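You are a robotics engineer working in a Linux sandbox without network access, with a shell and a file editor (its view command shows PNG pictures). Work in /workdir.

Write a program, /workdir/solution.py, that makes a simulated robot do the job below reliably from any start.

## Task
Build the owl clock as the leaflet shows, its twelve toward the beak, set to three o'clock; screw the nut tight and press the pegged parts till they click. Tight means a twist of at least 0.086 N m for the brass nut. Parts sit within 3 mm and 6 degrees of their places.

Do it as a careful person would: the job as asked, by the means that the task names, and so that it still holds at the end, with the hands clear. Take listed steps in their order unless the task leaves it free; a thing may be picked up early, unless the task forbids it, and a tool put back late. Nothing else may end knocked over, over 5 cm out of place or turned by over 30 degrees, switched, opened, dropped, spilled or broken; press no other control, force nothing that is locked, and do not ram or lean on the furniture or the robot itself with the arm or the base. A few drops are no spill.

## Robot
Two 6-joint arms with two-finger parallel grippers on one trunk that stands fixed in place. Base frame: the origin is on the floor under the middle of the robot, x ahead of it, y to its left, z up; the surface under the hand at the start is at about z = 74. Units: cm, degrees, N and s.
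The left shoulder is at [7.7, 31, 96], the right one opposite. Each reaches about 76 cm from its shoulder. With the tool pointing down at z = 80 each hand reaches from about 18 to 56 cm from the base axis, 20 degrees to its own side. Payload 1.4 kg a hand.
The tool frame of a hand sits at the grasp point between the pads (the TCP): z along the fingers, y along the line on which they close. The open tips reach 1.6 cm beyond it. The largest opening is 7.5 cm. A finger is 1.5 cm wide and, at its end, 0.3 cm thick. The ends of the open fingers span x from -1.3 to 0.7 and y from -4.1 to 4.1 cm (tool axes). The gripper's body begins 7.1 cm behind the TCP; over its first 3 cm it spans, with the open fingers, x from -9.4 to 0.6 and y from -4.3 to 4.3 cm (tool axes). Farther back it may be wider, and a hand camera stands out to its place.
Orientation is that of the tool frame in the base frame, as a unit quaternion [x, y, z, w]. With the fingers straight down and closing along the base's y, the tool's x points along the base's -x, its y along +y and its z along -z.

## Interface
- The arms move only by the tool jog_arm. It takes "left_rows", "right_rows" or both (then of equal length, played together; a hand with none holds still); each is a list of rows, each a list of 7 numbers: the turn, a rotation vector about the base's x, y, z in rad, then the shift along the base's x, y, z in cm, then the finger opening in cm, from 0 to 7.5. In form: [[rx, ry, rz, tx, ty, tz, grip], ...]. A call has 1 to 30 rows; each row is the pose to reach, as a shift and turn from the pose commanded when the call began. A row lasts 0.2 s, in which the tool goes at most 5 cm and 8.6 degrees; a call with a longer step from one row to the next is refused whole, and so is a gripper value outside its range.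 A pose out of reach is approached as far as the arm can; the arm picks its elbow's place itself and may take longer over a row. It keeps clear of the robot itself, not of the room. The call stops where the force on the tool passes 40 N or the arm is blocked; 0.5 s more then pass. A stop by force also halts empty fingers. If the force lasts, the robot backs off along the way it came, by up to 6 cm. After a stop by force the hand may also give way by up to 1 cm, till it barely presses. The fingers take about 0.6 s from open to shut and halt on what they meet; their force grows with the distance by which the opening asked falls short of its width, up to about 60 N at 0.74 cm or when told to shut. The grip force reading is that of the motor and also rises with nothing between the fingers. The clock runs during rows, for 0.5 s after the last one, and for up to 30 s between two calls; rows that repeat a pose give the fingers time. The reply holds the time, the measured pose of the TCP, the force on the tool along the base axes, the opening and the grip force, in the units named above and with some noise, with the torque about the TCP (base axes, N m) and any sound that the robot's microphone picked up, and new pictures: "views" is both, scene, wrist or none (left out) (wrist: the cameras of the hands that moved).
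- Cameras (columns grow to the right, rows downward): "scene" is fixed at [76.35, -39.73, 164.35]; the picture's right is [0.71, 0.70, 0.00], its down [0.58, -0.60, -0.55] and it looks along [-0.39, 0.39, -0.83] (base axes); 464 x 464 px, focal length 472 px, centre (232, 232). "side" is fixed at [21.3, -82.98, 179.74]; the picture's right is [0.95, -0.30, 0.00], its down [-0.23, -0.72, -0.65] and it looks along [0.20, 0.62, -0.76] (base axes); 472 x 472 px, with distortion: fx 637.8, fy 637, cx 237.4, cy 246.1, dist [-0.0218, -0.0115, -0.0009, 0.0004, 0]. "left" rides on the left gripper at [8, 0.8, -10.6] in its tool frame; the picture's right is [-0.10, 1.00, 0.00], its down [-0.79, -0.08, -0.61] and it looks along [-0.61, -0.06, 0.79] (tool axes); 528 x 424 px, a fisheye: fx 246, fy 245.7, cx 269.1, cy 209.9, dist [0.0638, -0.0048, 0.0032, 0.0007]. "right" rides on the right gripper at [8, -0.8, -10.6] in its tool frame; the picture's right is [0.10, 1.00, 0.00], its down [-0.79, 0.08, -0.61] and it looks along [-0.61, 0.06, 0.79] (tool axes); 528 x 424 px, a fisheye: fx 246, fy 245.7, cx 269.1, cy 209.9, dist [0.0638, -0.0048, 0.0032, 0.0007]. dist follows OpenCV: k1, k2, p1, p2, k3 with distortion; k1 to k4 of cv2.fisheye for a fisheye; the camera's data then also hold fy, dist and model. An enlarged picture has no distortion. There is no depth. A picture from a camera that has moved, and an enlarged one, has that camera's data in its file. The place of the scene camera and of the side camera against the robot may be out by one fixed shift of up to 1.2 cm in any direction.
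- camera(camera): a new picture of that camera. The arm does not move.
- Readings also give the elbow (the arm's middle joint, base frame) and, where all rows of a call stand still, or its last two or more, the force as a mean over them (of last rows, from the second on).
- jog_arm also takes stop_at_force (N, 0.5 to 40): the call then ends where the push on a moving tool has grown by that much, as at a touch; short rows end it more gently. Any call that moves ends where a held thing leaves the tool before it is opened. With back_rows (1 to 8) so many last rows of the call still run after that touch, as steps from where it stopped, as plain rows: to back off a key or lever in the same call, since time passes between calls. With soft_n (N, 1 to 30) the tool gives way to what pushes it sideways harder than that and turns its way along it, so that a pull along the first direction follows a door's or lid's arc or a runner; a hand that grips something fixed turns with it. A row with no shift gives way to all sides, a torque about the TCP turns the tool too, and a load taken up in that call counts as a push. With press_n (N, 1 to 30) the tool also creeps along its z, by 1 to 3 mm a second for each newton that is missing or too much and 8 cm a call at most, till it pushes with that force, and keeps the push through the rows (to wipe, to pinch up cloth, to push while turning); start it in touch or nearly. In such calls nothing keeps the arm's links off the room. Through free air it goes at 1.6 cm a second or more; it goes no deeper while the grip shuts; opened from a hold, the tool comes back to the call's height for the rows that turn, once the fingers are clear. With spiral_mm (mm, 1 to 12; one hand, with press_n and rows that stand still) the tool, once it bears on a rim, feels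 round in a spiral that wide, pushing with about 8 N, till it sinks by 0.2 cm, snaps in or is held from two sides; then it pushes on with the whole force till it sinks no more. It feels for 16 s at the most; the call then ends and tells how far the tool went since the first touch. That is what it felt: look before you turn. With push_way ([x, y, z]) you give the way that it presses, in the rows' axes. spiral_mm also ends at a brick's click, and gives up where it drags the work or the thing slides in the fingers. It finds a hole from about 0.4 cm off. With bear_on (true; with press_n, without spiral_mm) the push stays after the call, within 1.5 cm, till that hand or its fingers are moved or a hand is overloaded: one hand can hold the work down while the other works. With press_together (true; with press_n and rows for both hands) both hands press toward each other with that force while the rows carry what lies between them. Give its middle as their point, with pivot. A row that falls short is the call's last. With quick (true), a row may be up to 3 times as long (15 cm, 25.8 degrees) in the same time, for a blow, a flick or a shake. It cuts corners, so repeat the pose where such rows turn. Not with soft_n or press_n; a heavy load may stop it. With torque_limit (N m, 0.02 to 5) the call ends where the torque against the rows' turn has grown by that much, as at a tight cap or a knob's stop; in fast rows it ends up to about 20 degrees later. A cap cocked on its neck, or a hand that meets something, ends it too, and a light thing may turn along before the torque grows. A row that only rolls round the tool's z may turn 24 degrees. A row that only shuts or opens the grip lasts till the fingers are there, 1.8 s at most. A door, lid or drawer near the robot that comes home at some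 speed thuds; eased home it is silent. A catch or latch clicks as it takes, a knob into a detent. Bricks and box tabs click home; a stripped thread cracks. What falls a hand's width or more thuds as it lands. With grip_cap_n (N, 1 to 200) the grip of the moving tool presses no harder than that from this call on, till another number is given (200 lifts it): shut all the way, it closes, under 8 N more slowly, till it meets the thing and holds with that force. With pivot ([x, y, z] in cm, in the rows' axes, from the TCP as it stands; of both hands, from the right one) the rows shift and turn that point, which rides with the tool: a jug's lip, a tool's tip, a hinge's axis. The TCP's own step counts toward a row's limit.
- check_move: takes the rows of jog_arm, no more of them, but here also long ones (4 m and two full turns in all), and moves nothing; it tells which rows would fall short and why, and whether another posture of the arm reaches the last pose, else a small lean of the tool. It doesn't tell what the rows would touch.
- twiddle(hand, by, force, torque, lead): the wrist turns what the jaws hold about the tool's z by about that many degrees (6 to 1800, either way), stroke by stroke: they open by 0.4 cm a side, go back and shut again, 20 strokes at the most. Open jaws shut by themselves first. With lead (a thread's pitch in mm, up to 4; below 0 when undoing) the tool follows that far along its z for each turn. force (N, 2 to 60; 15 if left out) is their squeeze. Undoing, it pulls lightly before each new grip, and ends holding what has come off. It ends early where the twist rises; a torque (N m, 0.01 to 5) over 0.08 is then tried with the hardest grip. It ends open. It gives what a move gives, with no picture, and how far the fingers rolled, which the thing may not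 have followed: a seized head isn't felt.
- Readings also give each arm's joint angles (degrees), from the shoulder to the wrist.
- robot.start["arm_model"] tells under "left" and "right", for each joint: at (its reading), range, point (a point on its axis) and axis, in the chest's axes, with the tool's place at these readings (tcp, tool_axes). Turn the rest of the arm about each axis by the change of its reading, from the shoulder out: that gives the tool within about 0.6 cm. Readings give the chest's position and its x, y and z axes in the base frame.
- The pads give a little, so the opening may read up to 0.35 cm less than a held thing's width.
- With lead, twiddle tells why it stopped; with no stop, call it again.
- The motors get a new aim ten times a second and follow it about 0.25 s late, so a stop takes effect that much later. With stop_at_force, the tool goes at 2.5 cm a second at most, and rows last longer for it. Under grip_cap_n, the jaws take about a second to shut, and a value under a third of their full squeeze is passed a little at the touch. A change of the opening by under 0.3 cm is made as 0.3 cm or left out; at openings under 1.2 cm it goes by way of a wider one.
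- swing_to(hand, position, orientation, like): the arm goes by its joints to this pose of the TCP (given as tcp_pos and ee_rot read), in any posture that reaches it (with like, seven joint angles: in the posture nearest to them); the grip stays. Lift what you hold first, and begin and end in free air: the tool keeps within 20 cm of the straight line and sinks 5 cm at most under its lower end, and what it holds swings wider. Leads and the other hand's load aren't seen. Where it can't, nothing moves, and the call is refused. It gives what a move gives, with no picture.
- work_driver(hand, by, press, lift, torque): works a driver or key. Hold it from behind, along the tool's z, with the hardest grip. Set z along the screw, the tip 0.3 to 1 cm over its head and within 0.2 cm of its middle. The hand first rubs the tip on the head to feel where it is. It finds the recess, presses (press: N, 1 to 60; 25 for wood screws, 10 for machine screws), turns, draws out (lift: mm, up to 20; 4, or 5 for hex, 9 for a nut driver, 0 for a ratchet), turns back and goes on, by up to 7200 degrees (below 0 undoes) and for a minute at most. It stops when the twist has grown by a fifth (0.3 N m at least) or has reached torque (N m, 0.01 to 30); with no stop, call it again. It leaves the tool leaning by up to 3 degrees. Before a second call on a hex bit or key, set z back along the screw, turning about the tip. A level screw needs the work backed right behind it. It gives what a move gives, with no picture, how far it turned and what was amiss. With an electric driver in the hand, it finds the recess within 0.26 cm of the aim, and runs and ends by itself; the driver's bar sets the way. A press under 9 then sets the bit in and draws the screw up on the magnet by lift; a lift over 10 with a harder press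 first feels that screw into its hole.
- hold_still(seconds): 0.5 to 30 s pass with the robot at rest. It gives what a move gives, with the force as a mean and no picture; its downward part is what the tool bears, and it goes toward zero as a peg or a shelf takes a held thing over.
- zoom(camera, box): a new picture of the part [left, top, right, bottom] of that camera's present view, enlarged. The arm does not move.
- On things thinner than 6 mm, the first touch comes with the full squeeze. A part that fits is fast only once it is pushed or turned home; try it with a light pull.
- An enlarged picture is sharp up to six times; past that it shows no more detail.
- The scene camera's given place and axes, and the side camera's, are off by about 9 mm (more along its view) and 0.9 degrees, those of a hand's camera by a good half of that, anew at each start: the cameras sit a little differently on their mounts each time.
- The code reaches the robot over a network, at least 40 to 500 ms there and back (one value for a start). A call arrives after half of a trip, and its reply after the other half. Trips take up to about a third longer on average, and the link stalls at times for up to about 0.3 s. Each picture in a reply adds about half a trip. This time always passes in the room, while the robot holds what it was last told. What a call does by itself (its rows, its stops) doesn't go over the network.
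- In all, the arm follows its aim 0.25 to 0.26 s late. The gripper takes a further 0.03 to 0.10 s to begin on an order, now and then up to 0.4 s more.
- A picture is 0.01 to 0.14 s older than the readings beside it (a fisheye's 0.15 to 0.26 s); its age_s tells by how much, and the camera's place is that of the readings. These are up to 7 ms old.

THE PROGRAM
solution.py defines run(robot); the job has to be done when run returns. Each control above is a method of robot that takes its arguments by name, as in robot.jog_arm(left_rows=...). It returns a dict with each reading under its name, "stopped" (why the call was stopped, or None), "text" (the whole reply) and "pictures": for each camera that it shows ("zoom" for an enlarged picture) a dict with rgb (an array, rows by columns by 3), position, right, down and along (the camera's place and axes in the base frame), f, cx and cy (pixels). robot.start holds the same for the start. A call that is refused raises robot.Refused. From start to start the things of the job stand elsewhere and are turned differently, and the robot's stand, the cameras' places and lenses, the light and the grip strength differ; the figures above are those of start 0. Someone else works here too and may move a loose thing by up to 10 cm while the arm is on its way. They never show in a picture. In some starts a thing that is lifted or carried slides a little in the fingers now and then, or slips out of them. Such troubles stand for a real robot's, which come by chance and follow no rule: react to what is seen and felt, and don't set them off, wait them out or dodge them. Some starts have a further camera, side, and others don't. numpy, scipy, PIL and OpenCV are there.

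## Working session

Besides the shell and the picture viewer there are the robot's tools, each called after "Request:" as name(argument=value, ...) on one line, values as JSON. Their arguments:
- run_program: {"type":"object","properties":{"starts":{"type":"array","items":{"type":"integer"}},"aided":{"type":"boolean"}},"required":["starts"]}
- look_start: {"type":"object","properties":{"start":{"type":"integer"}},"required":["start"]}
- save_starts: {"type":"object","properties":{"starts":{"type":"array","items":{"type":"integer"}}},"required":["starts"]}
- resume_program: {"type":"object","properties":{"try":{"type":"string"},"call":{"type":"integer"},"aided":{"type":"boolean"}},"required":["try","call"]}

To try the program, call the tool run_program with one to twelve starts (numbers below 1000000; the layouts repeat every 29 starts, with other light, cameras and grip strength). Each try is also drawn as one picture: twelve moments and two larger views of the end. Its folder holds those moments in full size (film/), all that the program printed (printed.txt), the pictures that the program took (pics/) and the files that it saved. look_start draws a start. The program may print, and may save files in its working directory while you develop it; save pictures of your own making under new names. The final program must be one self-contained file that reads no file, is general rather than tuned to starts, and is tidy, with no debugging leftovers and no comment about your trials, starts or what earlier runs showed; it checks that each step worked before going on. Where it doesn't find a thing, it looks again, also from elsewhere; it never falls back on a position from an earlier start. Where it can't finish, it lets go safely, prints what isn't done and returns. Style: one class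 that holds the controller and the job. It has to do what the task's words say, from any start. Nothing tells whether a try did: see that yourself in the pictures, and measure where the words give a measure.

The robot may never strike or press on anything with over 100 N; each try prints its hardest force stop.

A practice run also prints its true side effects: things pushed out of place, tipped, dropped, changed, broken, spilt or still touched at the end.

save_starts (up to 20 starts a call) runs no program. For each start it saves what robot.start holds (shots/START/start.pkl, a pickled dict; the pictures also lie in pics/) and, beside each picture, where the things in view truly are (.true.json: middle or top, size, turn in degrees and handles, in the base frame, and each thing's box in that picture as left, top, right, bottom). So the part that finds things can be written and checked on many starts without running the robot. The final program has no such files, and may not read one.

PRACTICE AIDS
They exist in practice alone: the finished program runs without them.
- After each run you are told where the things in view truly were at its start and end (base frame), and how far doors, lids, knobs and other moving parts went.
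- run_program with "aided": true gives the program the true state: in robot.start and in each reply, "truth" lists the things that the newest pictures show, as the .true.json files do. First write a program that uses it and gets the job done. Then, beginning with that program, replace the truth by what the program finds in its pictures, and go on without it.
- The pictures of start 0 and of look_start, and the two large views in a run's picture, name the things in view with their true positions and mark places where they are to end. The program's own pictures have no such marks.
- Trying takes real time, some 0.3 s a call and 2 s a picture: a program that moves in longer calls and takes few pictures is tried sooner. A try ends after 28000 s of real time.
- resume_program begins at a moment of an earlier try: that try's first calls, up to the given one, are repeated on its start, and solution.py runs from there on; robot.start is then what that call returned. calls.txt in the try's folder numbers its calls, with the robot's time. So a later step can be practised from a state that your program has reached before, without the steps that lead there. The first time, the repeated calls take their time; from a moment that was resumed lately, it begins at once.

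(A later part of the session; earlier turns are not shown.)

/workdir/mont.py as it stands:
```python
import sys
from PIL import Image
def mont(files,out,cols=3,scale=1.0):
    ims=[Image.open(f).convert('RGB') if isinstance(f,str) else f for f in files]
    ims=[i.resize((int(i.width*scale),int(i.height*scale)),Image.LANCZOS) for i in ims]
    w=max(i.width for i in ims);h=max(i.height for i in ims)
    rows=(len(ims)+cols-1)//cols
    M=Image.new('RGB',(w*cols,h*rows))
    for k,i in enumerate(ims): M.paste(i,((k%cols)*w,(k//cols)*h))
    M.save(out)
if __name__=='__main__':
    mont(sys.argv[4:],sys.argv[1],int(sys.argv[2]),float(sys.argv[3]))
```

```bash
cd /workdir; cat src/g_handling.py
```

```text
    # -------------------------------------------------------------- taking and laying down

    def lose(self, part, reason):
        if part is not self.board:
            self.forget(part)
        raise InterruptedError(f'the {part.kind} {reason}')

    def reach_for(self, arm, part, tool, height):
        """Brings the tool down from a height to a pose that is given in a part's frame, correcting by sight."""
        planned = self.place(part)
        self.travel(arm, raised(planned @ tool, 5))
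        if part.on or part is self.board:
            self.look_at_board(arm)
        if not self.look_at(arm, part, 1.8):
            self.lose(part, 'is not where it was')
        change = step_between(planned, self.place(part))
        if np.linalg.norm(change[:2]) > 1.2 or abs(change[5]) > 12 * DEG:
            raise InterruptedError(f'the {part.kind} lies a little elsewhere')
        self.approach(arm, self.place(part) @ tool, height)
        if not (self.look_at(arm, part) or self.look_at(arm, part, 1.)):
            self.lose(part, 'has gone from under the hand')
        self.come_down(arm, self.place(part) @ tool, height)

    def hold(self, arm, part):
        part.taken = part.in_hand = inverse(self.tool(arm)) @ self.place(part)
        part.width, part.slid, arm.holds = arm.gap, False, part

    def take(self, arm, part, grasp):
        """Shuts the fingers on a part with a grasp."""
        arm.grip = opening = self.opening(part, grasp)
        self.reach_for(arm, part, grasp.tool, grasp.high - grasp.low + .6)
        log('gripping at', six(inverse(self.place(part) @ grasp.tool) @ self.tool(arm)))
        self.set_grip(arm, 0, grip_cap_n=CARRY_GRIP)
        self.loosen(part, .3)
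        log('gap', arm.gap, grasp.width)
        if not -.5 < arm.gap - grasp.width < .3:
            self.set_grip(arm, opening)
            raise InterruptedError(f'the fingers have missed the {part.kind}')
        self.look_at(arm, part, .6)
        self.hold(arm, part)

    def look_at_held(self, arm, picture=None):
        if not self.measure_held(arm, picture):
            raise InterruptedError(f'the {arm.holds.kind} has slid in the fingers')

    def pick(self, arm, part, grasp):
        self.take(arm, part, grasp)
        self.rise(arm, 1.8)
        self.look_at_held(arm)
        log('lifted', six(grasp.tool @ part.taken), six(grasp.tool @ part.in_hand), SCORES[-1:])

    def let_go(self, arm, on=None, spare=1.):
        part = arm.holds
        place = self.place(part)
        arm.holds = None
        self.put(part, place, on, .3)
        self.set_grip(arm, arm.gap + spare)

    def lay_down(self, arm, spot):
        """Lays the held part down at a spot. One that was fallen, or doesn't show there, has to be found anew."""
        part, bad_spots = arm.holds, self.bad_spots
        self.bad_spots = np.vstack([bad_spots, spot[:2, 3]])
        self.travel(arm, raised(spot @ inverse(part.in_hand), 2.5))
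        self.measure_held(arm)
        self.approach(arm, spot @ inverse(part.in_hand), .8)
        self.dip(arm, (self.place(part) - spot)[2, 3] + .2)
        self.let_go(arm)
        part.z, self.bad_spots = TABLE, bad_spots
        self.rise(arm, 3)
        if part.kind in FALLEN or not self.look_at(arm, part, 1.2):
            self.forget(part)

    def put_aside(self, arm):
        """Lays the held part on the nearest free spot that the hand reaches, to be examined anew."""
        part = arm.holds
        grasp = Record(tool=inverse(part.in_hand), width=part.width)
        spots = self.free_spots(part, np.arange(0, 360, 20) * DEG)
        costs = self.grasp_costs(arm, [grasp], raised(spots, .2), self.surroundings(part), 1.1)[:, 0]
        costs += np.linalg.norm((spots - self.place(part))[:, :2, 3], axis=1) / 15
        self.lay_down(arm, spots[costs.argmin()])
        self.forget(part)

    def drag(self, job, part):
        """Slides a part that no grasp reaches along with the fingertips."""
        plan = self.plan_drag(job, part)
        job.drags.append(plan.way if plan else 0.)
        if plan is None:
            self.lose(part, 'is hard to get at')
        arm, touch, z = plan.arm, plan.touch, self.place(part)[2, 3]
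        arm.grip = touch.width
        self.reach_for(arm, part, touch.tool, 1.6)
        self.push(arm, 4)
        path = self.line(arm, self.tool(arm), plan.spot @ touch.tool)
        self.glide(arm, [q + self.strain(arm, 4, q) for q in path], speed=1.)
        log('dragged', arm.hand, touch.cost, touch.lean / DEG, six(self.place(part)), six(self.tool(arm) @ inverse(touch.tool)), force(self, arm))
        moved = self.tool(arm) @ inverse(touch.tool)
        self.put(part, flat(*moved[:2, 3], z, yaw_of(moved)), part.on)
        self.relax(arm)
        self.rise(arm, 4)
        if not self.look_at(arm, part, 1.8):
            self.lose(part, 'has not kept up with the fingertips')

    def shift_board(self):
        """Where pegs lie out of reach, takes the board by its frame and slides it a little."""
        plan = self.plan_board_shift()
        if plan is None:
            return
        arm, tool = plan.arm, plan.grasp.tool
        self.take(arm, self.board, plan.grasp)
        try:
            self.shift(arm, plan.spot @ tool, 1.)
            lag = step_between(self.place(self.board), plan.spot)
            self.shift(arm, nudge(plan.spot, lag * [1, 1, 0, 0, 0, 1]) @ tool, 1.)
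            log('board shifted', lag / UNITS, step_between(self.place(self.board), plan.spot) / UNITS)
            self.relax(arm)
        finally:
            self.let_go(arm)
            self.board.z = TABLE
        self.seek_board(arm)

    def empty_hand(self):
        """After a setback, gets rid of what the working hand holds, or takes note that it is gone."""
        arm = self.working
        part = arm.holds
        if part is None:
            return
        if any(part is job.part for job in self.steps):
            self.let_go(arm, self.board)
            self.rise(arm, 3)
        elif arm.gap < part.width - .35:
            self.forget(part)
            arm.holds = None
        else:
            self.put_aside(arm)

    # -------------------------------------------------------------- fitting a part

    def shaft_marks(self):
        """The things that show where the shaft is: the movement, and the hands that sit on it."""
        return [thing for kind in ('movement', *POINTERS) for thing in self.named(kind) if thing.done]

    def look_at_work(self, arm, job):
        """Measures the board, the held part and, if it is to go on the shaft, what shows of that."""
        part, before = arm.holds, self.goal_of(job)
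        if not self.look_at_board(arm):
            self.rise(arm, 3)
            self.seek_board(arm)
            return False
        goal = self.goal_of(job)
        picture = self.snap(arm, np.vstack([self.bounds(part, 1), apply(goal, stack(circle(2.5), 0))]))
        self.look_at_held(arm, picture)
        for thing in self.shaft_marks() if job.top > 6 else [self.board]:
            self.measure(arm, picture, thing)
            note('mark', thing.kind, SCORES[-1], FITS[0].step / UNITS, self.state[thing.slots], (self.goal_of(job) - goal)[:3, 3])
        tips = apply(inverse(part.in_hand), self.hand_points(arm, arm.gap))[:, 2].min()
        if tips < -.15 or part.slid and job.kind in POINTERS + ('cap',):
            raise InterruptedError(f'the {job.kind} has slid in the fingers')
        note('look', SCORES[-3:], six(inverse(part.taken) @ part.in_hand))
        return np.linalg.norm((goal - before)[:2, 3]) < 1

    def mouth(self, job, turn):
        """The part's pose where it just meets its peg or shaft."""
        return raised(self.goal_of(job) @ flat(yaw=turn), job.top - job.place[2, 3])

    def depth(self, arm, job):
        """How far the held part has passed the top of its peg or shaft."""
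        return (self.mouth(job, 0) - self.place(arm.holds))[2, 3]

    def tool_for(self, arm, place):
        """The tool's pose with the held part at a place, tilted a little if the arm would be too stretched."""
        outward = flat(*place[:3, 3], bearing(arm.shoulder, place[:3, 3]))
        tools = outward @ spin(1, np.linspace(0, -3, 13) * DEG) @ inverse(outward) @ place @ inverse(arm.holds.in_hand)
        return next((tool for tool in tools if self.solve(arm, tool)[1] > 1.2), tools[-1])

    def come_over_peg(self, arm, job, turn):
        """Carries the held part to 2 cm above its peg."""
        for _ in range(4):
            tool = self.tool_for(arm, self.mouth(job, turn))
            if min(self.room(arm, raised(tool, height)) for height in (job.place[2, 3] - job.top, 2)) < -.04:
                break
            self.travel(arm, raised(tool, 2))
            if self.look_at_work(arm, job):
                return
        raise InterruptedError(f'the {job.kind} cannot be put in as it is held')

    def thread_on(self, arm, job, turn):
        """Lowers the held part over its peg or shaft. Each miss tells where the peg is not."""
        def catches(offsets):
            distances = np.linalg.norm(OFFSETS - offsets[..., None, :], axis=-1)
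            return 1 / (1 + (distances / job.slack) ** 6)

        self.come_over_peg(arm, job, turn)
        along = flat(yaw=self.heading(self.tool(arm)))[:2, :2]
        belief = (1 + (((OFFSETS @ along + [.02, 0]) / [.09, .06]) ** 2).sum(1) / 4) ** -3
        for _ in range(12):
            chances = catches(OFFSETS) @ belief
            for count in range(12):
                aim = flat(*OFFSETS[chances.argmax()]) @ self.mouth(job, turn)
                self.approach(arm, self.tool_for(arm, aim), HOVER)
                if count == 0 and not self.look_at_work(arm, job):
                    self.come_over_peg(arm, job, turn)
                    continue
                landing = self.landing(arm, self.mouth(job, turn), arm.holds.in_hand)
                if catches(landing) @ belief > chances.max() * (.85 - .05 * count):
                    break
            else:
                raise InterruptedError('the hand does not settle over the peg')
            self.dip(arm, .7 - self.depth(arm, job))
            for newtons, least in ((4, -1), (9, .13)):
                if least < self.depth(arm, job) < job.sunk + .08 and not self.clicked:
                    self.push(arm, newtons)
            log('dip', job.kind, _, count, landing @ along, 0, self.depth(arm, job))
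            if self.depth(arm, job) > job.sunk or self.clicked:
                return
            if self.depth(arm, job) > .13:
                self.shift(arm, raised(self.tool(arm), 1), speed=.5)
            belief = belief * (1 - .85 * catches(landing))
        raise InterruptedError(f'the {job.kind} does not find its peg')

    def slide_down(self, arm, job):
        """Slides a part down its peg till it is near its seat. Where the shaft catches it, it is jiggled."""
        def way_left():
            return (self.goal_of(job) - self.place(arm.holds))[:3, 3]

        for attempt, aside in enumerate(JIGGLE if job.top > 6 else JIGGLE[:2]):
            if self.clicked or -way_left()[2] < job.stop:
                break
            if attempt and job.top > 6:
                self.shift(arm, raised(self.tool(arm), .3), speed=.3)
            beyond = min(.5, .3 * attempt + (-.05 if job.kind == 'face' else .3))
            self.shift(arm, pose(way_left() + aside - [0, 0, beyond]) @ self.tool(arm), speed=.4)
            log('slid', way_left())
        return -way_left()[2] < job.stop

    def drive_home(self, arm, job):
        """Slides the held part down its peg and presses it till it clicks, unless it is caught on the shaft."""
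        if (self.slide_down(arm, job) or job.top < 6) and job.clicks and not self.clicked:
            self.set_grip(arm, 0, grip_cap_n=FIRM_GRIP)
            self.press_home(arm, (5, 9, 13, 17, 21, 25)[:4 if job.kind in POINTERS else 6])

    def is_on_peg(self, arm, job):
        """Whether a part that has not clicked, and may have slid in the fingers, sits well down on its peg."""
        self.measure_held(arm)
        self.look_at_board(arm)
        aside = np.linalg.norm((self.place(arm.holds) - self.goal_of(job))[:2, 3])
        least = job.sunk if job.clicks else job.top - job.place[2, 3] - job.stop - .45
        log('on peg?', job.kind, SCORES[-1], aside, self.depth(arm, job), least)
        return aside < .7 and self.depth(arm, job) > least

    def press_home(self, arm, forces):
        """Presses harder and harder till it clicks."""
        for newtons in forces:
            if self.clicked:
                break
            self.push(arm, newtons)
            log('push', newtons, force(self, arm), self.tool(arm)[2, 3])
            if self.cut_short:
                break
        self.relax(arm)

    def press_from_above(self, job):
        """Presses a part that sits on its peg with the fingertips.

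        They come down on an arc that leads toward the shoulder, so they straddle the shaft across that way.
        """
        part, (top, gap) = job.part, TOPS[job.kind]
        here, touches = self.place(part), touch_table(0, 0, top, gap)
        on_shaft = job.kind in POINTERS + ('movement',)
        maps = [self.relief(part, margin) for margin in (.1, .4)] if job.top < 6 else []
        costs = [self.grasp_costs(arm, touches, here[None], maps, 0)[0]
                 + [(touch.lean / DEG / 12) ** 2
                    + 6 * on_shaft * abs(np.sin(yaw_of(here) + touch.heading - bearing(arm.shoulder, here[:3, 3])))
                    for touch in touches] for arm in self.arms]
        index, best = np.unravel_index(np.argmin(costs), np.shape(costs))
        arm, tool = self.arms[index], touches[best].tool
        height = max(.6, (SHAFT_TOP if on_shaft else job.top) + .4 - part.z - top)
        arm.grip = gap
        self.travel(arm, raised(here @ tool, height + 2.4))
        if not self.look_at_board(arm):
            self.seek_board(arm)
            self.travel(arm, raised(self.place(part) @ tool, height + 2.4))
        self.approach(arm, self.place(part) @ tool, height)
        self.come_down(arm, self.place(part) @ tool, height, .1)
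        self.press_home(arm, (6, 12, 17, 22, 26, 30, 34) if job.clicks else (4, 8))
        self.rise(arm, height + 2.4)

    def check_seat(self, arm, job):
        """Looks at a part on its peg. Returns how high above its seat it sits and how far it is turned."""
        part = job.part
        if not self.look_at_board(arm):
            self.seek_board(arm)
        picture = self.snap(arm, self.bounds(part, 1.5))
        if job.top > 6:
            self.measure(arm, picture, self.named('movement')[0])
        goal = self.goal_of(job)
        seat = flat(*goal[:2, 3], self.place(part)[2, 3], yaw_of(self.place(part)))
        spread = np.diag([.035, .035, .3, .01, .01, 1e-3 if part.kind in ROUND else .1]) ** 2
        guess, screens = inverse(self.camera(arm)) @ seat, self.screens(arm, part)
        turns = [0.] if part.kind in ROUND else np.arange(-8, 9) * 4 * DEG
        model = [body for body in part.model if body.lines != 'hole' or part.kind == 'nut']
        starts = (guess, inverse(self.camera(arm)) @ flat(*goal[:3, 3], yaw_of(seat)),
                  search_plane(picture, model, guess, .5, turns, screens))
        fit = max((fit_edges(picture, model, guess, spread, screens, start, FAR) for start in starts),
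                  key=lambda fit: fit.score)
        log('seat', job.kind, fit.score, fit.step / UNITS, part.z - job.place[2, 3], rel(self, job.kind))
        telling = fit.good[fit.edges.body == TWELVE_MARK].sum() if part.kind == 'face' else fit.count
        if fit.score < .5 or telling < 14 or np.linalg.norm(fit.step[:2]) > .25:
            return None
        found = nudge(seat, fit.step)
        self.put(part, flat(*found[:3, 3], yaw_of(found)), self.board, .05)
        turn = 0. if part.kind in ROUND else wrap(yaw_of(found) - yaw_of(goal))
        return Record(height=(found - goal)[2, 3], turn=turn)

    # -------------------------------------------------------------- the nut

    @staticmethod
    def heading(tool):
        return np.arctan2(-tool[0, 1], tool[1, 1])

    def plan_strokes(self, place):
        """The arm, the lean and the two headings between which the nut can be turned farthest."""
        plans = []
        for arm, lean in itertools.product(self.arms, LEANS):
            outward = bearing(arm.shoulder, place[:3, 3])
            headings = outward + np.arange(110, -111, -5) * DEG
            tool = tool_on_part(Record(x=0, y=0, heading=0, low=NUT_HOLD, high=.7), lean)
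            tools = pose(place[:3, 3]) @ spin(2, headings) @ tool
            free = np.minimum(self.room(arm, tools), self.room(arm, raised(tools, 2.5))) > .2
            runs = [[heading for _, heading in run]
                    for fits, run in itertools.groupby(zip(free, headings), lambda pair: pair[0]) if fits]
            longest = max(runs, key=len, default=[outward])
            plans.append(Record(arm=arm, lean=lean, tool=tool, outward=outward, start=longest[0], end=longest[-1]))
        return max(plans, key=lambda plan: plan.start - plan.end - 3 * plan.lean)

    def turn_to(self, strokes, heading):
        """The angle by which the hand has to turn to a heading within the strokes' range."""
        return heading - strokes.outward - wrap(self.heading(self.tool(strokes.arm)) - strokes.outward)

    def swing_round(self, arm, tool, centre, angle):
        """The joints' path that turns a tool pose by an angle about the vertical through a centre."""
        return [self.joints_for(arm, pose(centre) @ flat(yaw=turn) @ pose(-centre) @ tool)
                for turn in np.linspace(0, angle, int(abs(angle) / (6 * DEG)) + 2)]

    def turn_held(self, arm, angle, force, speed):
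        """Turns the held part about its own axis while pressing it down. Returns how far it went."""
        before = self.tool(arm)
        path = self.swing_round(arm, before, self.place(arm.holds)[:3, 3], angle)
        self.glide(arm, [q + self.strain(arm, force, q) for q in path], speed)
        return wrap(self.heading(self.tool(arm)) - self.heading(before) - angle / 2) + angle / 2

    def retake_nut(self, job, strokes, heading, grip):
        """Turns the open hand to a heading above the nut, looks at it and takes it anew."""
        def goal():
            return flat(*self.goal_of(job)[:2, 3], self.place(nut)[2, 3], heading) @ strokes.tool

        arm, nut = strokes.arm, job.part
        above, arm.grip = raised(self.tool(arm), 1.8), 4.4
        if np.linalg.norm((goal() - above)[:2, 3]) > 2:
            self.travel(arm, raised(goal(), 3))
        else:
            self.glide(arm, self.swing_round(arm, above, self.place(nut)[:3, 3], self.turn_to(strokes, heading)))
        self.approach(arm, goal(), 1.2)
        expected = nut.z
        if not self.check_seat(arm, job):
            self.find_on_seat(job) or self.lose(nut, 'is not on the shaft')
            raise InterruptedError('the nut did not show from the hand')
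        nut.z = max(job.place[2, 3], expected + .4 * (nut.z - expected))
        if np.linalg.norm(self.landing(arm, goal())) > 1.:
            raise InterruptedError('the nut is no longer under the hand')
        self.come_down(arm, goal(), 1.2, deep=nut.z + NUT_HOLD - job.place[2, 3] - .13)
        log('retake', nut.z, six(inverse(goal()) @ self.tool(arm)), rel(self, 'face'))
        self.set_grip(arm, 0, grip_cap_n=grip)
        self.put(nut, flat(*self.goal_of(job)[:2, 3], self.place(nut)[2, 3]), self.board, .05)
        self.hold(arm, nut)

    def stroke(self, job, strokes):
        """Turns the nut through one stroke, near its seat in short turns. Returns whether it is tight.

        The twist that is read includes the joints' friction, so it is set against that of earlier turns.
        """
        arm, nut, seat = strokes.arm, job.part, job.place[2, 3]
        height, firm = min(self.place(nut)[2, 3] - TABLE - seat, NUT_RUN), 0
        for _ in range(30):
            left = self.turn_to(strokes, strokes.end)
            if firm == 2 or left > -5 * DEG:
                break
            far = (height - .07) / NUT_PITCH * 2 * np.pi
            angle = max(left, -5 * DEG if firm else min(-far, -15 * DEG))
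            turned = self.turn_held(arm, angle, force=3 if height > .45 else 1, speed=3 if far > 1 else 1)
            height += turned / (2 * np.pi) * NUT_PITCH
            self.twists.append(self.reply[arm.hand + '_ft_torque'][2])
            firm = firm + 1 if height < .15 and self.twists[-1] > np.percentile(self.twists, 40) + NUT_TWIST else 0
            log('turned', round(height, 3), angle / DEG, self.twists[-1], firm, rel(self, 'nut'))
        self.relax(arm)
        self.let_go(arm, self.board, 2.)
        nut.z = seat + max(0, height)
        return firm == 2

    def slacken_nut(self, job, strokes):
        self.retake_nut(job, strokes, strokes.end, FIRM_GRIP)
        self.turn_held(strokes.arm, min(110 * DEG, strokes.start - strokes.end), 0, 1)
        self.relax(strokes.arm)
        self.let_go(strokes.arm, self.board, 2.)
        self.rise(strokes.arm, 3)

    def screw_nut(self, job):
        """Screws the nut down stroke by stroke, and sees to it that the face under it stays true.

        The fingers slip on the nut before the thread takes harm.
        """
        strokes = self.plan_strokes(self.goal_of(job))
        face = next(step for step in self.steps if step.kind == 'face')
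        arm, grip, seat = strokes.arm, NUT_GRIP, job.place[2, 3]
        for _ in range(int(20 * np.pi / (strokes.start - strokes.end + .1)) + 8):
            if arm.holds is None:
                self.retake_nut(job, strokes, strokes.start, grip)
            tight = self.stroke(job, strokes)
            if job.part.z <= seat:
                grip = min(grip + 5, FIRM_GRIP)
            if job.part.z > seat + .15:
                continue
            self.rise(arm, 3)
            found = self.find_on_seat(face)
            if found and abs(found.turn) > (4.5 if tight else 2.5) * DEG:
                if tight:
                    self.slacken_nut(job, strokes)
                self.true_up(face)
            elif tight:
                return
        raise RuntimeError('the nut does not get tight')
```

```bash
cd /workdir; cat dev.py | head -220; cat devsol.py devdrop.py devfall.py; cat lg.py
```

```text
"""development wrapper: concatenates src/*.py, logs calls and fits"""
import re,glob,os,pickle,sys,time
import numpy as np
from PIL import Image
np.set_printoptions(precision=3,suppress=True,linewidth=170)
def source(): return ''.join(open(f).read() for f in sorted(glob.glob('/workdir/src/*.py')))
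import linecache
_s=source();linecache.cache['owl']=(len(_s),None,_s.splitlines(True),'owl')
exec(compile(_s,'owl','exec'),globals())
NAMES={'owl wing':'wing','owl foot':'foot','owl beak':'beak','eye disc':'eye','owl pupil':'pupil','clock movement':'movement','clock face':'face','brass nut':'nut','centre cap':'cap','hour hand':'hour','minute hand':'minute','owl board':'board'}
MID=dict(wing=-.8,foot=-.35,beak=-.5,movement=.7,hour=1.38,minute=2.17,board=3.95)
def truepose(t):
    k=NAMES[t['name']];return flat(t['centre'][0],t['centre'][1],t['foot_top_z'][0],(t['yaw']-(90 if k=='hour' else 0))*DEG)@flat(0,-MID.get(k,0))
def six(T): return np.r_[T[:3,3],turn_of(T)/DEG].round(2)
def drawfit(picture,fit,crop=True,size=400):
    im=picture['rgb'].copy();u=project(picture,apply(fit.pose,fit.edges.points));k=1.
    if crop and len(u):
        c=(u.max(0)+u.min(0))/2;s=max(40,np.ptp(u,axis=0).max()/2*1.25+10);k=size/(2*s)
        im=cv2.warpAffine(im,np.array([[k,0,-(c[0]-s)*k+(k-1)/2],[0,k,-(c[1]-s)*k+(k-1)/2]]),(size,size),flags=cv2.INTER_CUBIC);u=(u-c+s)*k
    for p,g in zip(u,fit.good):cv2.circle(im,(int(p[0]),int(p[1])),1,(0,255,0) if g else (255,0,255),-1)
    return im
class Tap:
    """counts calls; keeps last truth"""
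    def __init__(s,r):s._r=r;s.start=r.start;s.Refused=r.Refused;s.n=0;s.truth=r.start.get('truth');s.log=[];s.drop=None
    def __getattr__(s,name):
        def f(**k):
            if name=='jog_arm' and s.drop:
                s.drop[0]-=1
                if s.drop[0]==0:
                    rows=k.get('left_rows') or k['right_rows'];i=int(s.drop[1]*(len(rows)-1));rows+=[list(rows[-1]) for _ in range(min(30-len(rows),max(0,i+8-len(rows))))]
                    for row in rows[i:i+4]:row[6]=min(7.5,s.drop[2]+1.5)
                    log('DROP at row',i,'of',len(rows));s.drop=None
            r=getattr(s._r,name)(**k);s.n+=1
            if r.get('truth'):s.truth=r['truth']
            odd=[l for l in r.get('text','').splitlines() if not re.match(r'(time_s|(left|right)_[a-z_ ]+|stops so far|chest \w+):|(left|right) joints allow',l)]
            if name in('zoom','camera'):odd=[l for l in odd if 'heard' in l]
            if odd or r.get('stopped'):log('   ',name,r.get('stopped'),'|',' / '.join(odd)[:400])
            s.log.append((name,k,{a:b for a,b in r.items() if a!='pictures'}))
            return r
        return f
    def __getstate__(s):return {}
    def __setstate__(s,d):pass
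BEST={};SCORES=[];FITS=[None];SAVE=[True];TAP=[None]
_fit=fit_edges
def fit_edges(picture,model,*a,**k):
    f=_fit(picture,model,*a,**k);FITS[0]=f;SCORES.append((round(float(f.score),2),int(f.count)))
    if SAVE[0] and TAP[0]:
        kind=next((n for n,m in MODELS.items() if m is model),'shaft' if model is SHAFT_ABOVE_FACE else next((n+'_seat' for n,m in MODELS.items() if m[0] is model[0]),'fingers'));os.makedirs('fits',exist_ok=True)
        name=f'fits/{TAP[0].n:04d}_{kind.replace(" ","-")}'
        if f.score>=BEST.get(name,0):
            BEST[name]=f.score;Image.fromarray(drawfit(picture,f)).save(name+'.jpg',quality=88)
            if kind!='board' or f.score<.6:
                ok,png=cv2.imencode('.png',picture['rgb']);pickle.dump(({x:png if x=='rgb' else y for x,y in picture.items() if x!='smooth'},kind,(a[0],a[1],None,*a[3:]),k),open(name+'.pk2','wb'))
    return f
def tap(robot):TAP[0]=Tap(robot);return TAP[0]
def checkpoint(job,name):
    d={k:v for k,v in vars(job).items() if k not in('robot','reply')};pickle.dump((d,job.robot.start,job.robot.n),open(name+'.pkl','wb'));log('CHECKPOINT',name)
def restore(cls,robot,path):
    d,start,n=pickle.load(open(path,'rb'));job=cls.__new__(cls);vars(job).update(d);job.robot=tap(robot);job.reply=robot.start;job.robot.start=start;job.robot.n=n
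    for t in job.things:t.model=SHAFT_ABOVE_FACE if t.kind=='movement' and job.named('face')[0].done else MODELS[t.kind]
    return job
def log(*a):
    with open('log.txt','a') as f:print(f'[{TAP[0].n if TAP[0] else 0}]',*[np.round(x,2) if isinstance(x,(np.ndarray,float,np.floating)) else x for x in a],file=f if TAP[0] else None)
def rel(j,kind):
    "true pose of the named things in the true board frame"
    T=[t for t in j.robot.truth or [] if t['name']=='owl board']
    if not T:return None
    B=inverse(truepose(T[0]));return [(six(B@truepose(t))[[0,1,2,5]].tolist(),t['tilt']) for t in j.robot.truth if NAMES.get(t['name'])==kind and np.linalg.norm((B@truepose(t))[:2,3])<13]
def force(j,arm):return np.array(j.reply.get(arm.hand+'_mean force') or j.reply[arm.hand+'_contact_force'])
UNITS=np.array([1,1,1,DEG,DEG,DEG])
def note(*a):
    with open('notes.txt','a') as f:print(f'[{TAP[0].n if TAP[0] else 0}]',*[np.round(x,2) if isinstance(x,(np.ndarray,float,np.floating)) else x for x in a],file=f)

_print=print
def print(*a,**k):
    if 'file' not in k and TAP[0]:log('PRINT',*a);a=(f'[{TAP[0].n}]',)+a
    _print(*a,**k)
def instrument(j):
    "checkpoints and comparisons with the truth"
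    C=OwlClockBuilder;install,survey=C.install,C.survey
    def s(j):
        survey(j);T=j.robot.start.get('truth')
        if T:
            out=[]
            for t in j.things:
                P=min((truepose(x) for x in T if NAMES.get(x['name'])==t.kind),key=lambda P:np.linalg.norm((P-j.place(t))[:2,3]),default=None)
                if P is not None:out.append(f"{t.kind}:{np.linalg.norm((P-j.place(t))[:2,3]):.1f}/{0 if t.kind in ROUND else wrap(yaw_of(P)-yaw_of(j.place(t)))/DEG:.0f}")
            log('SURVEY',*out)
        checkpoint(j,'survey')
    def i(j,job):
        n=next(k for k,x in enumerate(j.steps) if x is job)
        if job.part and job.part.done:return
        install(j,job);log('DONE',n,job.kind,rel(j,job.kind));checkpoint(j,f'step{n}')
    C.install,C.survey=i,s
def truths(j,kind):
    j.robot.camera(camera='scene');return [(t['centre'],t['yaw'],t['tilt']) for t in j.robot.truth or [] if NAMES.get(t['name'])==kind]
def dropping(j,seed,which=range(15)):
    "lets each part fall once on its way to its peg; goes on with the next step where one is given up"
    C=OwlClockBuilder;thread_on,install,seek=C.thread_on,C.install,C.seek;rng=np.random.default_rng(seed);todo=set(which)
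    def t(j,arm,job,turn):
        n=next(k for k,x in enumerate(j.steps) if x is job)
        if n in todo:todo.discard(n);j.robot.drop=[1 if rng.random()<.75 else 2,rng.uniform(.2,1),arm.holds.width]
        thread_on(j,arm,job,turn)
    def s(j,kind,near=None):
        if near is not None and j.missing(kind):log('TRUTH',kind,truths(j,kind),'near',near)
        seek(j,kind,near)
    def i(j,job):
        try:install(j,job)
        except RuntimeError as e:
            print('GAVE UP',job.kind,e,truths(j,job.kind))
            if job.top>6 or job.kind=='movement':raise
    C.thread_on,C.install,C.seek=t,i,s
def final(j):
    if j.robot.start.get('truth'):
        j.robot.camera(camera='scene');print('END',{k:[x[0][2:] for x in rel(j,k) or []] for k in LOOKS})
import sys
sys.path.insert(0,'/workdir')
from dev import *
def run(robot):
    j=OwlClockBuilder(tap(robot));instrument(j);j.build();final(j)
import sys
sys.path.insert(0,'/workdir')
from dev import *
def run(robot):
    j=OwlClockBuilder(tap(robot));instrument(j);dropping(j,int(abs(robot.start['truth'][0]['centre'][0])*1000));j.build();final(j)
import sys
sys.path.insert(0,'/workdir')
from dev import *
def run(robot):
    j=OwlClockBuilder(tap(robot));instrument(j);j.survey();rng=np.random.default_rng(int(abs(robot.start['truth'][0]['centre'][0])*1000))
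    for kind in ('pupil','cap','pupil','cap'):
        job=next(s for s in j.steps if s.kind==kind);job.tried=[];job.drags=[];dropped=False
        for attempt in range(12):
            try:
                with going_on():
                    j.empty_hand();j.seek(kind,j.lost_at)
                    parts=j.named(kind);fallen_=[p for p in parts if p.kind in FALLEN]
                    log('STATE',[(p.kind,six(j.place(p))[[0,1,2,5]].tolist()) for p in parts],truths(j,kind))
                    if dropped and not fallen_:break
                    if fallen_:
                        p=j.plan(job,fallen_[0]);log('plan',p.part.kind,p.arm.hand,p.grasp.lean/DEG,p.cost,p.spot[:2,3])
                        if not np.isfinite(p.cost):j.drag(job,p.part);continue
                        job.tried.append((p.arm,p.grasp));j.pick(p.arm,p.part,p.grasp);j.lay_down(p.arm,p.spot);continue
                    p=min((j.plan(job,q) for q in parts),key=lambda p:p.cost);j.pick(p.arm,p.part,p.grasp);arm=p.arm
                    spots=j.free_spots(p.part,np.arange(0,360,30)*DEG);g=Record(tool=inverse(p.part.in_hand),width=p.part.width)
                    c=j.grasp_costs(arm,[g],spots,[j.relief(p.part,3.5)],1.1)[:,0]+abs(np.linalg.norm((spots-j.place(p.part))[:,:2,3],axis=1)-16)/5
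                    j.robot.drop=[1,rng.uniform(.7,.9),p.part.width];dropped=True
                    j.travel(arm,raised(spots[c.argmin()]@g.tool,5))
            except RuntimeError as e:print('GAVE UP',kind,e,truths(j,kind));break
    j.withdraw()
import sys,re
d,a,b=sys.argv[1],int(sys.argv[2]),int(sys.argv[3]);pat=sys.argv[4] if len(sys.argv)>4 else '.'
last=None
for l in open(f'runs/{d}/log.txt'):
    m=re.match(r'\[(\d+)\]',l)
    if m and a<=int(m[1])<=b and re.search(pat,l):
        s=re.sub(r'; the commanded pose.*','',re.sub(r' +',' ',l.strip())).replace('[ ','[').replace('hand out of reach, approached as far as the arm can','OOR')
        s=re.sub(r'\[\(\[.*','',s) if ' seat ' not in s else re.sub(r'\[\(\[.*\), \(','(',s)
        key=re.sub(r'[\d.-]+','',s)
        if key!=last or 'jog_arm' not in s:print(s[:170])
        last=key
```

```bash
cd /workdir; for s in 32 37; do echo == $s; grep -n -E "blob|plan|gap|Setback|drop" runs/035_start$s/log.txt | tail -40 | cut -c1-200; done
```

```text
== 32
4:[30] blob [ 35.59 -22.56] 6.0 False pupil 0.94 True [74.] [ 35.64 -22.52  73.97  -0.01   0.19  -0.  ]
5:[31] blob [28.01 -3.69] 6.0 False pupil 0.95 True [74.] [28.05 -3.5  73.88 -0.22  0.01  0.  ]
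6:[32] blob [ 42.63 -18.13] 13.0 False foot 1.0 True [74.] [ 42.44 -17.65  73.99  -0.21  -0.31  15.9 ]
7:[33] blob [28.44  2.44] 8.9 False beak 1.0 True [74.] [28.34  2.39 73.98 -0.04  0.02 -5.32]
8:[34] blob [39.41 -2.9 ] 20.8 False eye 0.98 True [74.] [39.12 -3.   73.99 -0.12 -0.33  0.  ]
9:[35] blob [ 48.67 -24.89] 21.9 False eye 0.99 True [74.] [ 48.24 -24.69  74.07  -0.21  -0.39   0.  ]
10:[36] blob [ 48.66 -34.39] 15.0 False foot 1.0 True [74.] [  48.85  -34.33   74.12   -0.      0.07 -109.16]
11:[37] blob [54.29 -4.63] 21.6 False wing 0.98 True [74.] [ 54.9   -4.31  74.08  -0.08   0.02 -51.5 ]
13:[40] blob [ 60.64 -27.28] 29.3 False wing 1.0 True [74.] [ 60.33 -27.14  73.98   0.     0.01  49.48]
14:[69] blob [30.09 44.75] 4.6 False hour 0.94 True [74.] [  29.56   45.44   74.06   -0.01   -0.11 -141.12]
15:[70] blob [30.95 33.94] 35.2 False movement 0.8 True [74.] [ 30.72  34.02  74.02  -0.36   0.64 -96.27]
17:[71] blob [35.96 56.27] 2.0 False cap 1.0 True [74.] [35.91 56.22 73.95 -0.13  0.   -0.  ]
18:[72] blob [40.21 50.97] 6.9 False minute 1.0 True [74.] [ 39.71  49.5   74.01   0.28  -0.04 -21.44]
19:[73] blob [43.72 59.46] 6.1 False nut 0.89 True [74.] [43.56 59.35 74.11  0.07 -0.03 -0.  ]
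20:[74] blob [55.97 37.56] 147.5 False face 0.97 True [74.] [  55.35   37.61   73.99    0.04    0.02 -146.02]
25:[85] gap 2.27 2.39
28:[89] PRINT Setback: the pupil has left the fingers.
29:[92] blob [30.09 -2.06] 6.6 True pupil 0.94 True [74.] [30.2  -2.16 73.98 -0.11 -0.06 -0.  ]
33:[102] gap 1.2 1.29
36:[106] PRINT Setback: the cap has left the fingers.
37:[109] blob [45.47 45.5 ] 1.6 True overturned cap 0.93 False [74.] [ 45.32  45.24  73.78 -34.17  32.63   0.  ]
39:[110] plan overturned cap left -39.0 inf [36.5  45.58]
42:[123] plan overturned cap left -39.0 inf [36.5  45.58]
43:[123] PRINT Setback: the overturned cap is hard to get at.
44:[126] blob [46.05 45.86] 2.1 True cap 0.67 True [74.] [46.11 45.84 73.98  0.11 -0.04  0.  ]
48:[135] gap 2.27 2.39
51:[139] PRINT Setback: the pupil has left the fingers.
52:[142] blob [30.38 -0.86] 6.8 True pupil 0.94 True [74.] [30.5  -0.99 73.96 -0.02 -0.01  0.  ]
56:[151] gap 1.4 1.29
59:[155] PRINT Setback: the cap has left the fingers.
60:[158] blob [26.06 60.59] 2.1 False cap 0.6 True [74.] [26.1  60.6  74.08 -0.09 -0.24  0.  ]
== 37
2:[30] blob [ 35.43 -20.01] 12.2 False foot 1.0 True [74.] [ 35.23 -20.35  73.87  -0.26   0.02 147.07]
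3:[31] blob [ 37.43 -10.21] 8.9 False beak 1.0 True [74.] [  37.51  -10.27   73.88   -0.03   -0.11 -115.51]
4:[32] blob [ 41.21 -16.92] 5.9 False pupil 0.99 True [74.] [ 41.56 -16.81  73.76  -0.05   0.13  -0.  ]
5:[33] blob [41.88 -3.63] 20.9 False eye 0.98 True [74.] [41.78 -3.7  73.94  0.03 -0.44 -0.  ]
6:[34] blob [ 48.95 -19.1 ] 6.4 False pupil 1.0 True [74.] [ 49.45 -18.93  73.82  -0.01  -0.07  -0.  ]
7:[35] blob [31.04  7.27] 13.6 False foot 1.0 True [74.] [30.86  7.66 73.92 -0.15  0.08 44.21]
8:[36] blob [ 49.41 -30.44] 21.1 False eye 0.99 True [74.] [ 49.32 -30.26  74.    -0.12  -0.42  -0.  ]
9:[37] blob [40.63  6.68] 24.2 False wing 0.25 True [75.2] [39.92  6.15 75.11 -0.07  0.2  37.37]
10:[40] blob [ 62.23 -15.31] 29.2 False wing 1.0 True [74.] [ 61.88 -15.24  74.04  -0.3   -0.09  64.2 ]
11:[41] blob [61.2 -5.4] 29.7 False wing 1.0 True [74.] [  61.34   -5.59   74.01   -0.07   -0.34 -113.75]
12:[42] blob [55.94  4.55] 6.3 False hour 0.31 True [74.] [ 56.37   6.56  73.94   0.04   0.07 129.65]
13:[71] blob [42.88 32.72] 5.7 False nut 0.94 True [74.] [42.8  32.77 74.06 -0.08 -0.17  0.  ]
14:[72] blob [47.11 42.64] 7.1 False minute 1.0 True [74.] [ 48.74  43.    73.96  -0.16  -0.13 104.04]
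15:[73] blob [44.86 57.92] 34.4 False movement 0.92 True [74.] [ 44.64  57.92  74.2   -0.74   0.43 -62.81]
17:[74] blob [51.63 37.87] 2.1 False cap 1.0 True [74.] [51.8  37.83 73.9   0.01 -0.1   0.  ]
18:[77] blob [51.01 24.6 ] 4.5 False hour 0.13 True [74.  75.2] [  49.03   26.44   75.22    0.11   -0.09 -123.41]
19:[78] blob [64.79 49.03] 5.1 False hour 1.0 True [74.] [ 64.63  48.51  73.88   0.14  -0.07 -41.93]
20:[79] blob [67.   36.68] 144.4 False face 0.97 True [74.] [  66.5    36.77   74.02    0.22   -0.13 -110.36]
25:[90] gap 2.3 2.39
28:[94] PRINT Setback: the pupil has left the fingers.
29:[97] blob [36.08 -3.03] 6.0 True pupil 0.9 True [74.] [36.14 -2.93 73.84 -0.12  0.12  0.  ]
33:[111] gap 1.21 1.29
36:[115] PRINT Setback: the cap has left the fingers.
37:[118] blob [44.06 30.89] 1.1 True cap 0.94 True [74.  74.8] [44.02 31.03 73.86  0.09  0.04  0.  ]
40:[122] PRINT Setback: the pupil is not where it was.
41:[125] blob [31.98  2.74] 5.3 True pupil 0.86 True [74.] [31.94  2.74 74.08 -0.02  0.09 -0.  ]
44:[133] gap 2.25 2.39
47:[137] PRINT Setback: the pupil has left the fingers.
48:[140] blob [44.98  0.62] 6.5 True pupil 0.78 True [74.] [44.77  0.5  74.    0.    0.07  0.  ]
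52:[149] gap 1.19 1.29
55:[153] PRINT Setback: the cap has left the fingers.
56:[156] blob [42.04 37.79] 1.5 True overturned cap 0.93 False [74.] [41.87 38.08 73.87 36.71 30.99  0.  ]
58:[157] plan overturned cap left -39.0 0.06 [42.32 39.44]
60:[165] gap 1.2 1.3
62:[178] blob [42.41 39.69] 1.4 True cap 0.81 False [74.] [ 43.31  39.86  72.93   2.98 -25.1    0.  ]
```

```bash
cd /workdir; grep -E "^\[(126|158|109)\]" runs/035_start32/notes.txt | cut -c1-150; echo; grep -E "^\[(156|178)\]" runs/035_start37/notes.txt | cut -c1-150; echo; grep -E "STATE" runs/035_start3[27]/log.txt | grep cap | cut -c1-220; echo; grep -E "STATE|blob.*True (top|over|cap|pup)|gap|Setback|plan" runs/035_start40/log.txt | cut -c1-220 | tail -42; ls runs/035_start32/fits | grep -E "^0(109|126|158)"; ls runs/035_start37/fits | grep -E "^0(156|178)"
```

```text
[109]   kind cap 74.0 True 0.55 0.68 [ 0.16  0.04 -0.06 -0.12 -0.09  0.  ]
[109]   kind cap 74.5 False 0.77 0.77 [ 0.43  0.13 -1.23 -0.59  1.13  0.  ]
[109]   kind cap 75.6 False 0.65 0.65 [  0.46   0.12  -0.49   2.5  -26.54  -0.  ]
[109]   kind toppled cap 74.0 True 0.74 0.74 [-0.22  0.   -0.14 -0.04  0.09 -5.73]
[109]   kind toppled cap 74.5 False 0.6 0.48 [-0.15 -0.21 -0.32 -1.66  2.31 -0.23]
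[109]   kind toppled cap 75.6 False 0.56 0.44 [-0.15 -0.04  0.12  0.15  8.67  3.14]
[109]   kind overturned cap 74.0 True 0.33 0.45 [-0.09 -0.02 -0.04 -0.09 -0.03  0.  ]
[109]   kind overturned cap 74.5 False 0.93 0.88 [ -0.07  -0.34  -0.72 -34.17  32.63   0.  ]
[109]   kind overturned cap 75.6 False 0.69 0.85 [  0.34  -0.13  -1.44 -24.28  21.22  -0.  ]
[126]   kind nut 74.0 True 0.22 0.35 [ 0.03  0.13  0.07  0.11 -0.03 -0.  ]
[126]   kind nut 74.5 False 0.25 0.25 [-0.14 -0.04  0.03 -8.61  5.77 -0.  ]
[126]   kind nut 75.6 False 0.22 0.22 [-0.16  0.02  0.1  -7.53  5.67  0.  ]
[126]   kind minute 74.0 True 0.12 0.25 [ 0.13 -0.04 -0.05 -0.13 -0.08  1.  ]
[126]   kind minute 74.5 False 0.13 0.13 [ -0.02   0.23  -0.58 -12.12 -18.8   -0.98]
[126]   kind minute 75.6 False 0.16 0.16 [ 0.2  -0.26 -0.09 -8.54 -7.19  0.57]
[126]   kind cap 74.0 True 0.67 0.81 [ 0.06 -0.02 -0.02  0.11 -0.04  0.  ]
[126]   kind cap 74.5 False 0.8 0.8 [ 0.35  0.06 -0.4  -6.62 -9.11  0.  ]
[126]   kind cap 75.6 False 0.78 0.78 [ 0.63  0.15 -0.97 -6.58 -5.91 -0.  ]
[126]   kind toppled cap 74.0 True 0.42 0.42 [-0.01 -0.02  0.12 -0.02  0.18  9.83]
[126]   kind toppled cap 74.5 False 0.58 0.46 [-0.12  0.    0.11  0.68 13.77  5.21]
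[126]   kind toppled cap 75.6 False 0.54 0.42 [-0.1   0.08  0.13  1.58  7.28  2.45]
[126]   kind overturned cap 74.0 True 0.62 0.71 [-0.07  0.06  0.05  0.07 -0.03  0.  ]
[126]   kind overturned cap 74.5 False 0.69 0.59 [ 0.44  0.12 -0.61 -7.22 -9.36 -0.  ]
[126]   kind overturned cap 75.6 False 0.71 0.61 [ 0.79  0.25 -1.23 -6.39 -8.57 -0.  ]
[158]   kind cap 74.0 True 0.6 0.73 [ 0.04  0.01  0.08 -0.09 -0.24  0.  ]

[156]   kind cap 74.0 True 0.51 0.64 [ 0.16 -0.04 -0.08  0.1  -0.07 -0.  ]
[156]   kind cap 74.5 False 0.76 0.76 [  0.73  -0.21  -1.15  -5.75 -24.32   0.  ]
[156]   kind cap 75.6 False 0.62 0.62 [  0.22  -0.08   0.04  -6.31 -26.11   0.  ]
[156]   kind toppled cap 74.0 True 0.76 0.74 [-0.27  0.03 -0.25  0.01  0.07 -4.58]
[156]   kind toppled cap 74.5 False 0.64 0.52 [-0.2   0.18 -0.33  0.39  4.35  4.16]
[156]   kind toppled cap 75.6 False 0.54 0.42 [-0.21  0.26 -0.32  1.7   7.05 -2.25]
[156]   kind overturned cap 74.0 True 0.28 0.43 [-0.1  -0.03 -0.02  0.1  -0.01  0.  ]
[156]   kind overturned cap 74.5 False 0.93 0.94 [-0.1   0.39 -0.63 36.71 30.99  0.  ]
[156]   kind overturned cap 75.6 False 0.9 0.91 [ 0.34  0.24 -1.56 37.39 32.04  0.  ]
[178]   kind cap 74.0 True 0.49 0.6 [-0.05  0.05 -0.18 -0.03 -0.04  0.  ]
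[178]   kind cap 74.5 False 0.81 0.81 [  1.02   0.24  -1.57   2.98 -25.1    0.  ]
[178]   kind cap 75.6 False 0.72 0.72 [  0.26   0.1   -0.01   5.85 -23.66  -0.  ]
[178]   kind toppled cap 74.0 True 0.8 0.77 [ 0.05  0.13 -0.36 -0.04 -0.24 -4.24]
[178]   kind toppled cap 74.5 False 0.82 0.7 [ 0.2   0.36 -0.9  -6.64 -2.42 -1.61]
[178]   kind toppled cap 75.6 False 0.86 0.74 [  0.5    0.87  -1.67   0.75 -10.53  -6.41]
[178]   kind overturned cap 74.0 True 0.38 0.47 [ 0.13  0.07 -0.21  0.01 -0.02  0.  ]
[178]   kind overturned cap 74.5 False 0.51 0.48 [  0.72   0.06  -0.85  -7.01 -10.4   -0.  ]
[178]   kind overturned cap 75.6 False 0.43 0.38 [  0.38   0.02  -0.22  -7.27 -11.99  -0.  ]

runs/035_start32/log.txt:[94] STATE [('cap', [35.92, 56.18, 74.0, -0.0])] [([35.7, 56.0, 74.5], -58.0, 0)]
runs/035_start32/log.txt:[110] STATE [('overturned cap', [45.33, 45.21, 73.58, -9.65])] [([45.1, 45.2, 74.6], -112.0, 129)]
runs/035_start32/log.txt:[123] STATE [('overturned cap', [46.15, 45.76, 73.58, -27.5])] [([45.5, 45.5, 74.6], -52.0, 90)]
runs/035_start32/log.txt:[127] STATE [('cap', [46.07, 45.83, 74.0, 0.0])] [([45.5, 45.5, 74.6], -52.0, 90)]
runs/035_start32/log.txt:[144] STATE [('cap', [46.1, 45.82, 74.0, 0.0])] [([45.5, 45.5, 74.6], -52.0, 90)]
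runs/035_start32/log.txt:[159] STATE [('cap', [26.11, 60.65, 74.0, 0.0])] [([25.8, 60.1, 74.6], -146.0, 90)]
runs/035_start37/log.txt:[99] STATE [('cap', [51.71, 37.85, 74.0, 0.0])] [([51.3, 37.8, 74.5], 18.0, 0)]
runs/035_start37/log.txt:[119] STATE [('cap', [43.95, 31.04, 73.93, -0.0])] [([43.5, 31.0, 74.5], 26.0, 0)]
runs/035_start37/log.txt:[142] STATE [('cap', [43.94, 31.04, 73.94, -0.0])] [([43.5, 31.0, 74.5], 26.0, 0)]
runs/035_start37/log.txt:[157] STATE [('overturned cap', [41.81, 38.1, 73.98, 10.05])] [([41.6, 37.8, 74.6], 32.0, 129)]
runs/035_start37/log.txt:[179] STATE [('cap', [43.0, 39.79, 73.48, -0.7])] [([42.0, 39.6, 74.6], -148.0, 90)]

[108] STATE [('cap', [73.3, 23.56, 74.0, -0.0])] [([73.8, 23.6, 74.5], 147.0, 0)]
[117] gap 1.2 1.29
[121] PRINT Setback: the cap has left the fingers.
[124] blob [51.38 44.02] 1.9 True overturned cap 0.93 False [74.] [ 51.71  43.6   74.17 -36.34 -32.64  -0.  ]
[125] STATE [('overturned cap', [51.72, 43.61, 74.16, 10.62])] [([52.0, 43.8, 74.6], 75.0, 129)]
[125] plan overturned cap left -39.0 0.6 [38.11 32.64]
[134] gap 0.0 1.3
[135] PRINT Setback: the fingers have missed the overturned cap.
[136] STATE [('overturned cap', [51.69, 43.62, 74.2, 10.63])] [([50.3, 41.4, 74.6], 106.0, 90)]
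[136] plan overturned cap left -39.0 0.6 [38.11 32.64]
[138] PRINT Setback: the overturned cap is not where it was.
[141] blob [49.82 41.5 ] 1.7 True toppled cap 0.87 False [74.] [49.56 41.49 74.15 -1.29  0.51 15.71]
[142] STATE [('toppled cap', [49.59, 41.48, 74.1, 15.77])] [([50.3, 41.4, 74.6], 106.0, 90)]
[142] plan toppled cap left 8.0 4.25 [42. 42.]
[148] gap 1.2 1.3
[160] blob [41.57 41.89] 1.8 True toppled cap 0.86 True [74.] [ 41.62  41.91  73.77  -0.07   0.06 118.7 ]
[161] STATE [('toppled cap', [41.51, 41.88, 74.0, 119.41])] [([42.0, 41.8, 74.6], -150.0, 87)]
[161] plan toppled cap left -39.0 0.32 [36.33 34.56]
[169] gap 1.22 1.3
[181] blob [35.92 34.13] 1.8 True cap 1.0 True [74.] [36.01 34.21 73.89 -0.01  0.15  0.  ]
[182] STATE [('cap', [35.95, 34.2, 74.0, 0.0])] [([36.6, 34.1, 74.5], 151.0, 0)]
[183] STATE [('pupil', [65.89, -16.8, 74.0, -0.0]), ('pupil', [51.9, -29.93, 74.0, 0.0])] [([52.4, -29.9, 74.7], -168.0, 0), ([66.3, -16.9, 74.7], 91.0, 0)]
[190] PRINT Setback: the pupil has gone from under the hand.
[193] blob [ 55.35 -36.41] 6.1 True pupil 0.92 True [74.] [ 55.42 -36.4   73.94   0.13   0.18  -0.  ]
[194] STATE [('pupil', [65.9, -16.79, 74.0, -0.0]), ('pupil', [55.39, -36.39, 74.0, -0.0])] [([55.8, -36.4, 74.7], -166.0, 0), ([66.3, -16.9, 74.7], 91.0, 0)]
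[203] gap 2.3 2.39
[207] PRINT Setback: the pupil has left the fingers.
[210] blob [ 42.9  -28.31] 5.7 True pupil 0.91 True [74.] [ 43.02 -28.28  73.98  -0.03   0.18  -0.  ]
[211] STATE [('pupil', [65.92, -16.74, 74.0, -0.0]), ('pupil', [43.01, -28.28, 74.0, -0.0])] [([43.4, -28.3, 74.7], -143.0, 0), ([66.3, -16.9, 74.7], 91.0, 0)]
[212] STATE [('cap', [35.89, 34.19, 74.0, 0.0])] [([36.6, 34.1, 74.5], 151.0, 0)]
[222] gap 1.2 1.29
[226] PRINT Setback: the cap has left the fingers.
[229] blob [50.86 50.19] 2.1 True toppled cap 1.0 False [74.] [  50.64   50.09   74.     -5.7     4.46 -101.41]
[230] STATE [('toppled cap', [50.66, 50.09, 73.98, -101.3])] [([51.3, 49.8, 74.6], 171.0, 90)]
[230] plan toppled cap left 24.0 4.3 [44. 44.]
[239] gap 1.2 1.3
[251] blob [43.89 43.89] 1.9 True toppled cap 1.0 True [74.] [ 43.83  43.91  73.97   0.36  -0.14 141.49]
[252] STATE [('toppled cap', [43.82, 43.9, 74.0, 141.68])] [([44.4, 43.8, 74.6], 49.0, 90)]
[252] plan toppled cap left -39.0 0.41 [37.89 40.64]
[266] gap 1.2 1.3
[278] blob [38.15 39.96] 1.9 True cap 1.0 True [74.] [38.25 40.03 73.88 -0.1   0.16 -0.  ]
[279] STATE [('cap', [38.19, 40.01, 74.0, 0.0])] [([38.8, 39.9, 74.5], -41.0, 0)]
0109_cap.jpg
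0109_cap.pk2
0109_overturned-cap.jpg
0109_overturned-cap.pk2
0109_toppled-cap.jpg
0109_toppled-cap.pk2
0126_cap.jpg
0126_cap.pk2
0126_minute.jpg
0126_minute.pk2
0126_nut.jpg
0126_nut.pk2
0126_overturned-cap.jpg
0126_overturned-cap.pk2
0126_toppled-cap.jpg
0126_toppled-cap.pk2
0158_cap.jpg
0158_cap.pk2
0156_cap.jpg
0156_cap.pk2
0156_overturned-cap.jpg
0156_overturned-cap.pk2
0156_toppled-cap.jpg
0156_toppled-cap.pk2
0178_cap.jpg
0178_cap.pk2
0178_overturned-cap.jpg
0178_overturned-cap.pk2
0178_toppled-cap.jpg
0178_toppled-cap.pk2
```

```bash
cd /workdir; python mont.py tmp/m.png 4 0.7 runs/035_start32/fits/0109_{cap,overturned-cap,toppled-cap}.jpg runs/035_start32/fits/0158_cap.jpg runs/035_start32/fits/0126_{cap,overturned-cap,toppled-cap}.jpg runs/035_start37/fits/0156_overturned-cap.jpg runs/035_start37/fits/0178_{cap,toppled-cap}.jpg runs/035_start40/fits/0124_overturned-cap.jpg runs/035_start40/fits/0141_toppled-cap.jpg
```

```text
(no output)
```

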